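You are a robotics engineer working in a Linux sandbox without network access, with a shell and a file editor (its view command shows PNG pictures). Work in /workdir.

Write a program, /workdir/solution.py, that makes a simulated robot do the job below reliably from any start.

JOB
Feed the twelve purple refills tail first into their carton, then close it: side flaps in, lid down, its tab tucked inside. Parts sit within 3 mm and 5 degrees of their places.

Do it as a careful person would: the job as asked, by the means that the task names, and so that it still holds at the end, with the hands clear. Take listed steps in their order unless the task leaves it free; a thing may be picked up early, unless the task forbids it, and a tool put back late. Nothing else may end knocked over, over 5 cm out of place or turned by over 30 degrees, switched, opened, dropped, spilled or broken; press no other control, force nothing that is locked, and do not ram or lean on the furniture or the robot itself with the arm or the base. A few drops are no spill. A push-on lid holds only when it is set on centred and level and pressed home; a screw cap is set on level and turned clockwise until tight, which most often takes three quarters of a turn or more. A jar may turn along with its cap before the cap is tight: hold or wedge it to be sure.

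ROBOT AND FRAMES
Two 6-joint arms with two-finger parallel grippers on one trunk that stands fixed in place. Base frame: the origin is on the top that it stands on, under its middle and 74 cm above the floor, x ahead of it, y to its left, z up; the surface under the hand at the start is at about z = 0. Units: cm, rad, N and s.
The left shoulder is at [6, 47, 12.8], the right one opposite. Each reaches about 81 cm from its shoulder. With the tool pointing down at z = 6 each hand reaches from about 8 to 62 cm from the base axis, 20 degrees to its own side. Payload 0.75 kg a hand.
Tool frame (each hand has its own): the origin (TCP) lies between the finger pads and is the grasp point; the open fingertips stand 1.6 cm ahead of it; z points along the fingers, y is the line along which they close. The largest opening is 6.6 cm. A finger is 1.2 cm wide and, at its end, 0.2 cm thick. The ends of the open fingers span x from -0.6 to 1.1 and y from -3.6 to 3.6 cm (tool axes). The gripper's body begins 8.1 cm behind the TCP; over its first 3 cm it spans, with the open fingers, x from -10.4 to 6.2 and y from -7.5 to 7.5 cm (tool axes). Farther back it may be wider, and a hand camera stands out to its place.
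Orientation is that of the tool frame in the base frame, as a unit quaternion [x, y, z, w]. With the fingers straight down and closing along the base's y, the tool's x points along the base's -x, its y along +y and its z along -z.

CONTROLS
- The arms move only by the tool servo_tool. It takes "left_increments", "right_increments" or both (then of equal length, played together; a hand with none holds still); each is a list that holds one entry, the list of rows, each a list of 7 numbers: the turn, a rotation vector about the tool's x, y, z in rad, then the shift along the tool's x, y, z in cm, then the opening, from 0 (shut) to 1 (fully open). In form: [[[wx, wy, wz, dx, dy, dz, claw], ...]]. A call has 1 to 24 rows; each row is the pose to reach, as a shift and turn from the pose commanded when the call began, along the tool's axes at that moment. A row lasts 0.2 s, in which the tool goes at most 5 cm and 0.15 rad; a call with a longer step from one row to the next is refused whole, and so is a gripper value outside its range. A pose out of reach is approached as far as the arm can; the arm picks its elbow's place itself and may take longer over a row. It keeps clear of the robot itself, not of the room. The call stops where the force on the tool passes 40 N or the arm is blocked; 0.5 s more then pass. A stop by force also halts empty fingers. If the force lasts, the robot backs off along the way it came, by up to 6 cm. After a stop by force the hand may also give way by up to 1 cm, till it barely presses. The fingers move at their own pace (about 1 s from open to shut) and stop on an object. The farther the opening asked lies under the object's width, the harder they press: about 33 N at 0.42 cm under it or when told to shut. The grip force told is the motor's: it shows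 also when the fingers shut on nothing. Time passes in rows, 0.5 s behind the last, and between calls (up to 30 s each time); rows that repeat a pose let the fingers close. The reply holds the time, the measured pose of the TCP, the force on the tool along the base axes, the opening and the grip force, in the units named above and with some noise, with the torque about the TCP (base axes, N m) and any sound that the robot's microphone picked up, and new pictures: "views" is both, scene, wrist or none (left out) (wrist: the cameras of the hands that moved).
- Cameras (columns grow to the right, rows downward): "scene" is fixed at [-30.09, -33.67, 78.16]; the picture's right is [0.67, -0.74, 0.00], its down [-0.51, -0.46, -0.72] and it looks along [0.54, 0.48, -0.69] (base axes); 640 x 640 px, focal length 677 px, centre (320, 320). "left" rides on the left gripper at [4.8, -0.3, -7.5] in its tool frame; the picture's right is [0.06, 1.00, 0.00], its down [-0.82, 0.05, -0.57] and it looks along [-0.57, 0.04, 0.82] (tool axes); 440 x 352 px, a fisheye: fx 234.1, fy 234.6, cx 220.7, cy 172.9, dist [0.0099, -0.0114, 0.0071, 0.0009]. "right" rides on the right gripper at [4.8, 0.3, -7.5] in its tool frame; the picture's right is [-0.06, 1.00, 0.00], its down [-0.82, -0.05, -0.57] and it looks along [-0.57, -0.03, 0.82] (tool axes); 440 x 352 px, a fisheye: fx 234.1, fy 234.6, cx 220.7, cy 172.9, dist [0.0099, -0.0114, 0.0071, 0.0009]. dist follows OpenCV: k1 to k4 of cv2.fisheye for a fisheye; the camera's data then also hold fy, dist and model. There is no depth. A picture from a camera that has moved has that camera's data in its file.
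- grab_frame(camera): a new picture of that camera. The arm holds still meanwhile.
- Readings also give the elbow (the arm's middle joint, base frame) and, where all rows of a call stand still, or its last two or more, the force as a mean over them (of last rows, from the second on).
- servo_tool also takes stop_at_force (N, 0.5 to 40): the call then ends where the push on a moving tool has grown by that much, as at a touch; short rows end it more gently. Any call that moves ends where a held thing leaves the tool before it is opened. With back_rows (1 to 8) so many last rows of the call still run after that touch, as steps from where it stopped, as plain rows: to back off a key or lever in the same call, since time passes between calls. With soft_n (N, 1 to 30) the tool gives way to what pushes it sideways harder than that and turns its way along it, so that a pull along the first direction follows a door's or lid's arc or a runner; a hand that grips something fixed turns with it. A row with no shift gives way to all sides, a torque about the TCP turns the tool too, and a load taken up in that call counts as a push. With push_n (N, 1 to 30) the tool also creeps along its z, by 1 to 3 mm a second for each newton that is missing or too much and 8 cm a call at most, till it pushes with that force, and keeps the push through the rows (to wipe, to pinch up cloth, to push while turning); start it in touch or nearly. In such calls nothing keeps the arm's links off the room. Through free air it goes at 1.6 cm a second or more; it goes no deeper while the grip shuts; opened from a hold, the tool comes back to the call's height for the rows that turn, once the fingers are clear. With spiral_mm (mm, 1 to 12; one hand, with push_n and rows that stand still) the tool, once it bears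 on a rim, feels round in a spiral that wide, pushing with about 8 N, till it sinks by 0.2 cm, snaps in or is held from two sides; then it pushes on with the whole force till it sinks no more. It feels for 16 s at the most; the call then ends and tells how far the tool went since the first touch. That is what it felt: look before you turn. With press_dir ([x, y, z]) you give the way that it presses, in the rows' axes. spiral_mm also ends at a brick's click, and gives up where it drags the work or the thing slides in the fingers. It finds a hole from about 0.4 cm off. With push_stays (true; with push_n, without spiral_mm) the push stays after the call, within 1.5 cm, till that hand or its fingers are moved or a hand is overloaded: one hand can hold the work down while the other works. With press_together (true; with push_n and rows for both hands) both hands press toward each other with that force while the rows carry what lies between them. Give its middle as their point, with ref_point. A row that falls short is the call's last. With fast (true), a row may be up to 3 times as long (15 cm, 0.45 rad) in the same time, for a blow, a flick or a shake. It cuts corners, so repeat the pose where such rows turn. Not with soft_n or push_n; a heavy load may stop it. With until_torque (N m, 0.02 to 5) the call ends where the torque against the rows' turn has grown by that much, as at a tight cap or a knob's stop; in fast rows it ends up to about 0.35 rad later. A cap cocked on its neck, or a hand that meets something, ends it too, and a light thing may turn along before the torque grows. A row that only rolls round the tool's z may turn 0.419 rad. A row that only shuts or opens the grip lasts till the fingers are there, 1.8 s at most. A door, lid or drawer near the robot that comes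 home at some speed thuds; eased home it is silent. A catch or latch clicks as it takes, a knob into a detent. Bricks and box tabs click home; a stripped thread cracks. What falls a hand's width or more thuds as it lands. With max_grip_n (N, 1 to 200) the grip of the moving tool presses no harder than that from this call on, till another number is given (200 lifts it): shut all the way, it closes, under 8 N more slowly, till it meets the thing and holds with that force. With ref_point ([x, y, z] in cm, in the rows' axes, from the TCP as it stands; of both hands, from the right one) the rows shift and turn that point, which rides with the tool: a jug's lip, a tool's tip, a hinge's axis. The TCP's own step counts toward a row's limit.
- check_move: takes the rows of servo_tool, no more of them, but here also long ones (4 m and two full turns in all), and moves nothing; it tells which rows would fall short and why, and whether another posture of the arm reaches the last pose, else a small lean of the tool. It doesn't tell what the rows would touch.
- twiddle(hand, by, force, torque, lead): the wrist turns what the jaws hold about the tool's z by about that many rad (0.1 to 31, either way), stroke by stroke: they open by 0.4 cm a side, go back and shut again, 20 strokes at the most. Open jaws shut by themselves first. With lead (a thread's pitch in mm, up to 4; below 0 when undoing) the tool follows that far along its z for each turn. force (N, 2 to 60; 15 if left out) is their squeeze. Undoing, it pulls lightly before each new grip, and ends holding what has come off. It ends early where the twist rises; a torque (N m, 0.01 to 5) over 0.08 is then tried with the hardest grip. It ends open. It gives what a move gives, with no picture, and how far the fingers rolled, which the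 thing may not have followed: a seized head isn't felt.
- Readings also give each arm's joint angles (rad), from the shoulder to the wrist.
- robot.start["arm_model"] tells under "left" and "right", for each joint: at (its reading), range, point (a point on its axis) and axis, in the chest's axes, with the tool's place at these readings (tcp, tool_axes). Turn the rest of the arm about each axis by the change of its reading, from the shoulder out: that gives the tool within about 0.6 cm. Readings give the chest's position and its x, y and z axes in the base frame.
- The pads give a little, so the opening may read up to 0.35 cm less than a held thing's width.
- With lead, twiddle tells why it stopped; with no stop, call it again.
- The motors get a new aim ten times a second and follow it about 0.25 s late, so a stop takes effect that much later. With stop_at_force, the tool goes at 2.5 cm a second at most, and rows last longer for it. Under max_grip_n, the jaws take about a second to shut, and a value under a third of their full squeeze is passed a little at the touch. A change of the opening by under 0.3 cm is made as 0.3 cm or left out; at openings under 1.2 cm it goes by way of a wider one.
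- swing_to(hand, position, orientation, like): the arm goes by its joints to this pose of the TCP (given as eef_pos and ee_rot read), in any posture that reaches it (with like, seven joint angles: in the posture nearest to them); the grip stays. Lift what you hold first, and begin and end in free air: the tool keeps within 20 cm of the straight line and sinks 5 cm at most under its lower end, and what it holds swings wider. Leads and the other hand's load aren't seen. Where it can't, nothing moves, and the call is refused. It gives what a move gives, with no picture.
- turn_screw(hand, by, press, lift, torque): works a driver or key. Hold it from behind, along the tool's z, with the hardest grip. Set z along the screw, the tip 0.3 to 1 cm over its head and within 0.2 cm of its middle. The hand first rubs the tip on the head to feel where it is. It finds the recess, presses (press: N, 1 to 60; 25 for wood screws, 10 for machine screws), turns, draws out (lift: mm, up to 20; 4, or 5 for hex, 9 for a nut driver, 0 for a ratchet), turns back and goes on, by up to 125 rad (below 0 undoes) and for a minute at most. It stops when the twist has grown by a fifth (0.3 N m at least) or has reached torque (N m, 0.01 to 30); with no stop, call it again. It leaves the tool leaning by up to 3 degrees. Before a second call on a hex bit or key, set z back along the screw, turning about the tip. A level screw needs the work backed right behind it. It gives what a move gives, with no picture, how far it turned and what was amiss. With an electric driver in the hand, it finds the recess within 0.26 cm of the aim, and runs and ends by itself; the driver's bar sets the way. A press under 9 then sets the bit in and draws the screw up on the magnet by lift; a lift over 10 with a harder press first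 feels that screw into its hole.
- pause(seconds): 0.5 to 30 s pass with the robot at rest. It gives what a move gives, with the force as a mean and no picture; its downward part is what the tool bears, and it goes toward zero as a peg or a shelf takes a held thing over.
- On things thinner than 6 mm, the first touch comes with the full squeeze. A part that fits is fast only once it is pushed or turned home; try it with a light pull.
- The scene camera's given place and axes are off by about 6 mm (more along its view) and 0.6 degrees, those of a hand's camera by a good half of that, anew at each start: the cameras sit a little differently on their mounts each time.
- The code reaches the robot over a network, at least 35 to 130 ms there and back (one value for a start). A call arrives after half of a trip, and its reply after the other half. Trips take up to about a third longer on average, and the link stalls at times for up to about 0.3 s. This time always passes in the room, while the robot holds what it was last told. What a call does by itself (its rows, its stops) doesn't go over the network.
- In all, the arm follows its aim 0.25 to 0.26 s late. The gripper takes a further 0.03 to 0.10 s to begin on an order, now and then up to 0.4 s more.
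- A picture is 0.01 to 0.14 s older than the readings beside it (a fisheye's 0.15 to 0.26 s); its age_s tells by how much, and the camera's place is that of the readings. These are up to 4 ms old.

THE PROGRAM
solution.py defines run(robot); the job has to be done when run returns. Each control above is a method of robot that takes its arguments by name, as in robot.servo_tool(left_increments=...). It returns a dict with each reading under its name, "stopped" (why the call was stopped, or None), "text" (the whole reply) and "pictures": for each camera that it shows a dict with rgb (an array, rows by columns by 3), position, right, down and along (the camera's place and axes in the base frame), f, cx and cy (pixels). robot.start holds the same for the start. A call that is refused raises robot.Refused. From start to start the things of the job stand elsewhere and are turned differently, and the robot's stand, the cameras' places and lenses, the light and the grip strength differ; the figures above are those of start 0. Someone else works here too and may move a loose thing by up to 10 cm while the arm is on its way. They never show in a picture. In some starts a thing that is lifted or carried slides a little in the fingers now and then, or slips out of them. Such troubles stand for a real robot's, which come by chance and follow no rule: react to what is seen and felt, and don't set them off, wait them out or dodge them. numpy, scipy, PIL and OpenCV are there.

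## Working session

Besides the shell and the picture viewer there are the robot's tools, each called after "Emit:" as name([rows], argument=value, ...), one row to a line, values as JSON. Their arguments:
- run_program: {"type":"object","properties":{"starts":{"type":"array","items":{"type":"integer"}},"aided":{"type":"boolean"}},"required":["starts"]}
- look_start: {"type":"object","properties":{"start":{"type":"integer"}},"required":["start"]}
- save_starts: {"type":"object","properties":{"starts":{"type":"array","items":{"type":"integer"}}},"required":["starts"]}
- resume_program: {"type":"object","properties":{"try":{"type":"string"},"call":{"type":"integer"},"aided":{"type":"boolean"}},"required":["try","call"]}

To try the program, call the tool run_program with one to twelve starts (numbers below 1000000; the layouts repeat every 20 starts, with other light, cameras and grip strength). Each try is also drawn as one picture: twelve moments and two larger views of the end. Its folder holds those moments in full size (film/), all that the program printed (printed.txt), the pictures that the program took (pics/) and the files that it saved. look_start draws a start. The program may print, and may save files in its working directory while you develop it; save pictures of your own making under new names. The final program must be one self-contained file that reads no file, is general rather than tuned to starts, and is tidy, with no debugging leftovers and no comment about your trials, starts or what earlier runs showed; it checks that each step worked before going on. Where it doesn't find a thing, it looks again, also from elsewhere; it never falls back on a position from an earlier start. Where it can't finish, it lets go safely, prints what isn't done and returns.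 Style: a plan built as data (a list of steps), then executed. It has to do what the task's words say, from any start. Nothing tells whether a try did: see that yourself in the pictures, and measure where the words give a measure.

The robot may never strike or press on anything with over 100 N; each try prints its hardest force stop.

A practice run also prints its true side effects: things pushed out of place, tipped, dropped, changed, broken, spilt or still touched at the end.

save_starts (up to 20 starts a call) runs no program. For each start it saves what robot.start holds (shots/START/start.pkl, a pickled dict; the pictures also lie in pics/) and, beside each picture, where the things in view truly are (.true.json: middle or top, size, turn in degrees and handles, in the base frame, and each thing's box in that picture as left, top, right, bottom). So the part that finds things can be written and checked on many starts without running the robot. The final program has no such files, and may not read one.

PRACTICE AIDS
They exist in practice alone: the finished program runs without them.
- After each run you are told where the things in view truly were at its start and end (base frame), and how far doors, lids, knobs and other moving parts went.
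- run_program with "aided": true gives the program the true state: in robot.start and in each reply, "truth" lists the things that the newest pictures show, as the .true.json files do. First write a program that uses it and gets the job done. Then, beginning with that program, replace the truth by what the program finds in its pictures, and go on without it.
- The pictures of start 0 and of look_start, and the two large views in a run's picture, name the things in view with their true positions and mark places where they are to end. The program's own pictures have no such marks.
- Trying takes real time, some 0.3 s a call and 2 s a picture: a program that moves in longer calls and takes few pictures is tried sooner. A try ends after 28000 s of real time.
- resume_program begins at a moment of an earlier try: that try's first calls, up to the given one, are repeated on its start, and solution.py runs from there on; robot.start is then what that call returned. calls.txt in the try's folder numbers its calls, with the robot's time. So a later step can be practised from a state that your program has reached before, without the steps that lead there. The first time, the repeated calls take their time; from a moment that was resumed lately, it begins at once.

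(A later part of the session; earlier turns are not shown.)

```bash
cd /workdir; cat an5.py; python3 an8.py 151 153 2>&1 | cut -c1-220 | tail -50; python3 an7.py 151 153 | grep -v '^     ' | cut -c1-260
```

```text
import json,sys,glob,numpy as np
np.set_printoptions(precision=2,suppress=True,linewidth=190)
P=np.repeat([1.63,.98,.33,-.33,-.98,-1.63],2)
def rods(e):
    O=np.array(e['O']); R=[]
    for t in e['truth']:
        if t['name']=='purple ink refill' and abs(t['centre'][1]-O[1])<4 and t['centre'][2]<12:
            c=np.array(t['centre'])-O; s=9*abs(np.cos(np.radians(t['tilt']))); y=np.radians(t['yaw'])
            R.append((c[0],c[1],c[0]-s*np.cos(y),c[1]-s*np.sin(y),c[0]+s*np.cos(y),c[1]+s*np.sin(y),90-t['tilt']))
    return np.array(sorted(R,key=lambda r:-r[0]))
f=lambda v:' '.join('%d'%round(10*a) for a in v)
if __name__=='__main__':
  for d in sorted(sum([glob.glob(f'runs/{a}_start*') for a in sys.argv[1:]],[])):
    try: L=[json.loads(l) for l in open(d+'/truth.txt')]
    except: continue
    L=[e for e in L if isinstance(e,dict) and str(e.get('tag')).startswith(('feed refill 12','refill 12'))]
    for e in L[-1:]:
        R=rods(e)
        if len(R)>9: print(d[5:],''.join('AB'[int(r[1]>0)] for r in R),'C',f(R[:,0]),'| T',f(R[:,4]),'| L',''.join('%d'%min(9,a) for a in R[:,6]))
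start1384 4 dx  15   4  12  12  17   9  20  13  10  20  30   8  y 120 130 120 118 110 130 130 118 120 110 130 100  worst 0.31
start6000 4 dx  17  15  22  12  17  24  33  13  28  28  30  23  y 130 120 123 125 130 100 130 120 120 120 130 112  worst 0.39
start6021 7 dx  26   4  12  16  17  17  19  13  28  17  14 -18  y 123 126 126 123 126 124 121 126  74 126 106 124  worst 0.62
start6042 4 dx   7  -1   9   4   7  14  20   3   5  26  20   5  y 127 112 123 120 127 123 112 120 120 120 130 120  worst 0.27
start6063 4 dx  17   7  12  12  17  14  13  13  18  18  18  13  y 130 110 120 130 130 100 120 122 130 115 120 120  worst 0.33
start6085 8 dx  18   2  18  13  16  21  19  17   9  22  27  13  y 125 118 124 124 129 115 124 114 130 120 111 125  worst 0.33
start6107 2 dx  27  17  17  22   2  22  48   3  13  33  43   3  y 130 120 120 130 140 120  75 130 140 120 110 130  worst 0.73
start6129 6 dx  19  12  22   9   4  17  33   5  18  30  30  16  y 130 120 120 130 132 125 118 127 127 118 128 127  worst 0.35
start6151 4 dx  20   4   9  22  19  14  20  23  18  20  30   3  y 120 123 120 120 120 130 120 120 120 130 120  92  worst 0.38
start6176 4 dx  17   7  19   2   7  24  30   3   8  28  30  13  y 123 120 120 130 127 118 118 127 123 107 127 123  worst 0.36
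start7001 1 dx  17  -3   2  12   7   7  13   3  18   8   3   3  y 130 100 120 120 130 120 120  90 130 100 120 130  worst 0.40
start7022 1 dx  17   7  12  12  27  17  13  23  28  18  33  13  y 120 130 130 110 110 120 130 110 120 120 130 120  worst 0.34
start7044 1 dx  27  27  32  22  27  37  23  33  28  28  53  23  y 130 120 120 130 130 120 120 130 140 120  80 110  worst 0.73
start7066 1 dx  17  -3  12  12   7   7  13  13   8  18  13  13  y 130 130 130 120 120 120 120 120 120 120 130 110  worst 0.24
start7088 2 dx  17   2   7  12  12  12  18  13  13  18  28   8  y 125 125 105 115 125 130 130 120 120 100 130 100  worst 0.35
start7111 1 dx  17  -3   2  12   7   7  13  13   8  18  33  13  y 120 130 120 120 120 130 130 120 130 130 120 120  worst 0.34
start7133 2 dx  17   2   7  12  17  12  18  13   8  23  48  13  y 120 130 135 115 120 135 135 120 125 135 130 105  worst 0.48
Traceback (most recent call last):
  File "/workdir/an8.py", line 19, in <module>
    R=ordered(rods(e))
  File "/workdir/an8.py", line 4, in ordered
    A=R[R[:,1]<0]; B=R[R[:,1]>0]
        ~^^^^^
IndexError: too many indices for array: array is 1-dimensional, but 2 were indexed
151_start1384 lef1 lid0 rig1 tuc83
  fill ABABABABBABA C 17 16 11 11 5 4 -2 -2 -8 -9 -14 -17 | T 14 13 6 8 0 -1 -7 -7 -13 -14 -19 -20 | L 223233333332 y 231213131230 worst 0.31 bad 1
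  last ABABABBABABA C 18 17 11 11 5 5 -1 -2 -7 -8 -13 -15 | T 15 14 6 8 0 0 -6 -7 -12 -13 -18 -20 | L 223233333333 y 232213321230 worst 0.34 bad 3 ight flap
151_start6000 lef1 lid0 rig1 tuc83
  fill ABBAABBAABAB C 18 17 12 11 5 5 0 -2 -7 -7 -14 -14 | T 15 14 9 6 0 0 -5 -8 -13 -13 -20 -20 | L 222333344444 y 323230322223 worst 0.34 bad 2
  last ABBABABAABBA C 18 18 12 11 6 5 0 -2 -7 -7 -13 -14 | T 15 15 9 6 1 0 -5 -8 -13 -13 -19 -20 | L 222333344444 y 322203322231 worst 0.40 bad 4 ight flap
151_start6021 lef1 lid0 rig1 tuc83
  fill ABABABABABBA C 19 16 12 11 5 5 -2 -2 -7 -8 -17 -18 | T 16 13 7 8 0 0 -7 -7 -12 -13 -20 -20 | L 223233333321 y 131323230312 worst 0.66 bad 2
  last ABABABABABBA C 18 16 11 11 5 5 -2 -2 -7 -9 -14 -19 | T 15 13 6 8 0 0 -7 -7 -11 -14 -19 -20 | L 223233333331 y 323232310203 worst 0.57 bad 2 glide
151_start6042 lef1 lid0 rig1 tuc83
  fill ABABABBABABA C 17 16 10 10 4 4 -2 -3 -8 -10 -15 -16 | T 14 11 5 5 -1 -1 -7 -8 -13 -15 -20 -21 | L 233333333333 y 222323222232 worst 0.21 bad 0
  last ABABBABABABA C 17 17 11 11 5 4 -1 -3 -7 -9 -14 -15 | T 14 12 6 6 0 -1 -6 -8 -12 -14 -19 -20 | L 233333333333 y 312223122232 worst 0.30 bad 1 ight flap
151_start6063 lef1 lid0 rig1 tuc83
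  fill ABABABABABAB C 18 17 11 11 5 4 -2 -2 -8 -8 -15 -15 | T 15 14 6 8 0 -1 -7 -7 -13 -13 -21 -20 | L 223233333343 y 313230223122 worst 0.31 bad 1
  last ABABABABABAB C 18 17 11 11 5 5 -2 -2 -8 -8 -15 -15 | T 15 14 6 8 0 0 -7 -7 -13 -13 -21 -20 | L 223233333343 y 313230323122 worst 0.34 bad 1 ight flap
151_start6085 lef1 lid0 rig1 tuc83
  fill ABABABABBABA C 18 16 11 11 5 5 -2 -2 -8 -9 -14 -15 | T 15 13 6 8 0 0 -7 -7 -13 -14 -19 -20 | L 223233333333 y 323231221413 worst 0.30 bad 1
  last ABABBAABBABA C 18 16 11 11 5 4 -2 -2 -8 -9 -14 -15 | T 15 13 8 8 1 0 -7 -6 -12 -13 -19 -20 | L 222233333333 y 413104211404 worst 0.38 bad 2 fingers
151_start6107 lef1 lid0 rig1 tuc83
  fill ABABBABABABA C 19 18 12 11 5 4 1 -3 -7 -8 -12 -15 | T 17 15 7 8 0 -1 -4 -9 -13 -13 -20 -21 | L 123233344354 y 323224032413 worst 0.74 bad 2
  last ABABBABABABA C 19 18 12 12 6 3 2 -3 -6 -9 -12 -17 | T 17 16 9 10 1 0 -3 -8 -11 -14 -18 -22 | L 112132333343 y 323224032413 worst 0.73 bad 3 ight flap
151_start6129 lef1 lid0 rig1 tuc83
  fill ABBABABABABA C 19 17 12 11 5 4 0 -2 -7 -8 -15 -16 | T 16 14 9 6 0 -1 -5 -7 -13 -13 -20 -21 | L 222333334333 y 322324131323 worst 0.39 bad 2
  last ABBABABABABA C 18 18 12 11 5 4 0 -3 -7 -8 -13 -14 | T 16 15 9 6 0 -1 -5 -8 -13 -13 -19 -20 | L 122333334344 y 322333232333 worst 0.34 bad 2 glide
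151_start6151 lef1 lid0 rig1 tuc83
  fill ABABABABABBA C 18 16 12 10 5 4 -1 -2 -8 -8 -14 -16 | T 15 13 7 7 0 -1 -6 -7 -13 -13 -19 -21 | L 223233333333 y 232223222320 worst 0.30 bad 1
  last ABABABABBABA C 19 17 12 11 6 5 -1 -1 -7 -8 -13 -16 | T 16 14 7 8 1 0 -6 -6 -12 -13 -18 -21 | L 223233333333 y 222223223220 worst 0.40 bad 2 ight flap
151_start6176 lef1 lid0 rig1 tuc83
  fill ABBABABABABA C 18 17 11 10 5 4 -1 -3 -7 -9 -14 -15 | T 15 14 8 5 0 -1 -6 -8 -12 -14 -19 -21 | L 222333333334 y 322313130323 worst 0.41 bad 2
  last ABBABABABABA C 18 17 12 10 6 4 0 -3 -7 -9 -13 -15 | T 15 14 9 5 1 -1 -5 -8 -12 -14 -18 -21 | L 222333333334 y 222322221232 worst 0.34 bad 3 ight flap
153_start7001 ALARM the lid does not lie over both flaps|lef1 lid0 rig1 tuc83
  fill ABABABBAABAB C 18 16 11 10 4 4 -2 -3 -8 -9 -16 -16 | T 15 13 6 7 -1 -1 -7 -8 -13 -14 -21 -21 | L 223233333333 y 302232203032 worst 0.40 bad 3
153_start7022 ALARM the lid does not lie over both flaps|lef1 lid0 rig1 tuc83
  fill ABABABABABBA C 18 17 11 11 6 5 -1 -2 -7 -8 -13 -15 | T 15 14 6 8 1 0 -6 -7 -12 -13 -18 -21 | L 223233333334 y 231312132232 worst 0.34 bad 3
153_start7044 ALARM the lid does not lie over both flaps|lef1 lid0 rig1 tuc83
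  fill ABBABAABABBA C 19 19 13 12 7 6 0 -1 -7 -7 -11 -14 | T 19 17 11 10 4 4 -5 -4 -12 -13 -17 -20 | L 011121323444 y 322323324201 worst 0.73 bad 5
153_start7066 ALARM the lid does not lie over both flaps|lef1 lid0 rig1 tuc83
  fill ABABABABBAAB C 18 16 11 11 4 4 -2 -2 -8 -9 -15 -15 | T 15 13 6 8 -1 -1 -7 -7 -13 -14 -20 -20 | L 223233333333 y 332322222213 worst 0.24 bad 0
153_start7088 ALARM the lid does not lie over both flaps|lef1 lid0 rig1 tuc83
  fill ABABABABABBA C 18 16 11 10 4 4 -2 -2 -9 -9 -14 -16 | T 15 13 6 7 -1 -1 -7 -7 -14 -14 -19 -21 | L 223233333333 y 231123232030 worst 0.31 bad 2
  last ABABABBABABA C 18 17 11 11 5 5 -1 -2 -7 -8 -13 -15 | T 15 14 6 8 0 0 -6 -7 -12 -13 -18 -20 | L 223233333333 y 322033320230 worst 0.41 bad 4 creased
153_start7111 ALARM the lid does not lie over both flaps|lef1 lid0 rig1 tuc83
  fill ABABABABBABA C 18 16 11 10 4 4 -2 -2 -8 -9 -13 -15 | T 15 11 6 5 -1 -1 -8 -7 -14 -15 -19 -21 | L 233333434444 y 232223233322 worst 0.34 bad 1
153_start7133 ALARM the lid does not lie over both flaps|lef1 lid0 rig1 tuc83
  fill ABABABABBABA C 18 16 11 10 5 4 -2 -2 -8 -9 -12 -15 | T 15 11 6 5 0 -1 -8 -7 -16 -15 -20 -21 | L 233333435454 y 231424244230 worst 0.43 bad 2
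  last ABABABBABABA C 18 17 11 11 5 5 -1 -2 -7 -9 -11 -15 | T 15 12 6 8 0 0 -6 -8 -13 -15 -17 -21 | L 233233344444 y 232323323331 worst 0.53 bad 1 creased
153_start7155 ALARM the lid does not lie over both flaps|tuck in the tab: the lid does not stay down, so its tab is n|lef2 lid2 rig2 tuc84
  fill ABBAABABABBA C 18 16 11 10 4 4 -3 -3 -9 -9 -15 -17 | T 15 13 8 5 -1 -1 -8 -8 -14 -14 -20 -22 | L 222333333333 y 222321323203 worst 0.42 bad 1
  last ABBAABABABBA C 18 17 12 10 5 5 -2 -2 -8 -8 -13 -15 | T 15 14 9 5 0 0 -7 -7 -13 -14 -19 -21 | L 222333333444 y 233222232302 worst 0.45 bad 1 top
153_start7177 bring the lid down: the left hand's camera does not find the|ALARM the lid does not lie over both flaps|lef2 lid0 rig2 tuc83
  fill ABBAABBABABA C 17 16 10 9 3 3 -2 -4 -8 -10 -15 -16 | T 14 13 7 4 -2 -2 -7 -9 -13 -15 -20 -21 | L 222333333333 y 121332231423 worst 0.27 bad 0
  last ABBABABABABA C 18 17 11 10 4 3 -1 -3 -7 -10 -14 -16 | T 15 14 8 5 -1 -2 -6 -8 -12 -15 -19 -21 | L 222333333333 y 121322322232 worst 0.30 bad 0 creased
153_start7199 feed refill 6: the right hand's camera does not find the boa|ALARM the lid does not lie over both flaps|lef1 lid0 rig1 tuc83
  fill ABABABBAABAB C 18 16 10 10 4 3 -2 -3 -9 -9 -16 -16 | T 15 13 5 7 -1 -2 -7 -8 -14 -14 -21 -21 | L 223233333333 y 213232233132 worst 0.22 bad 0
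```

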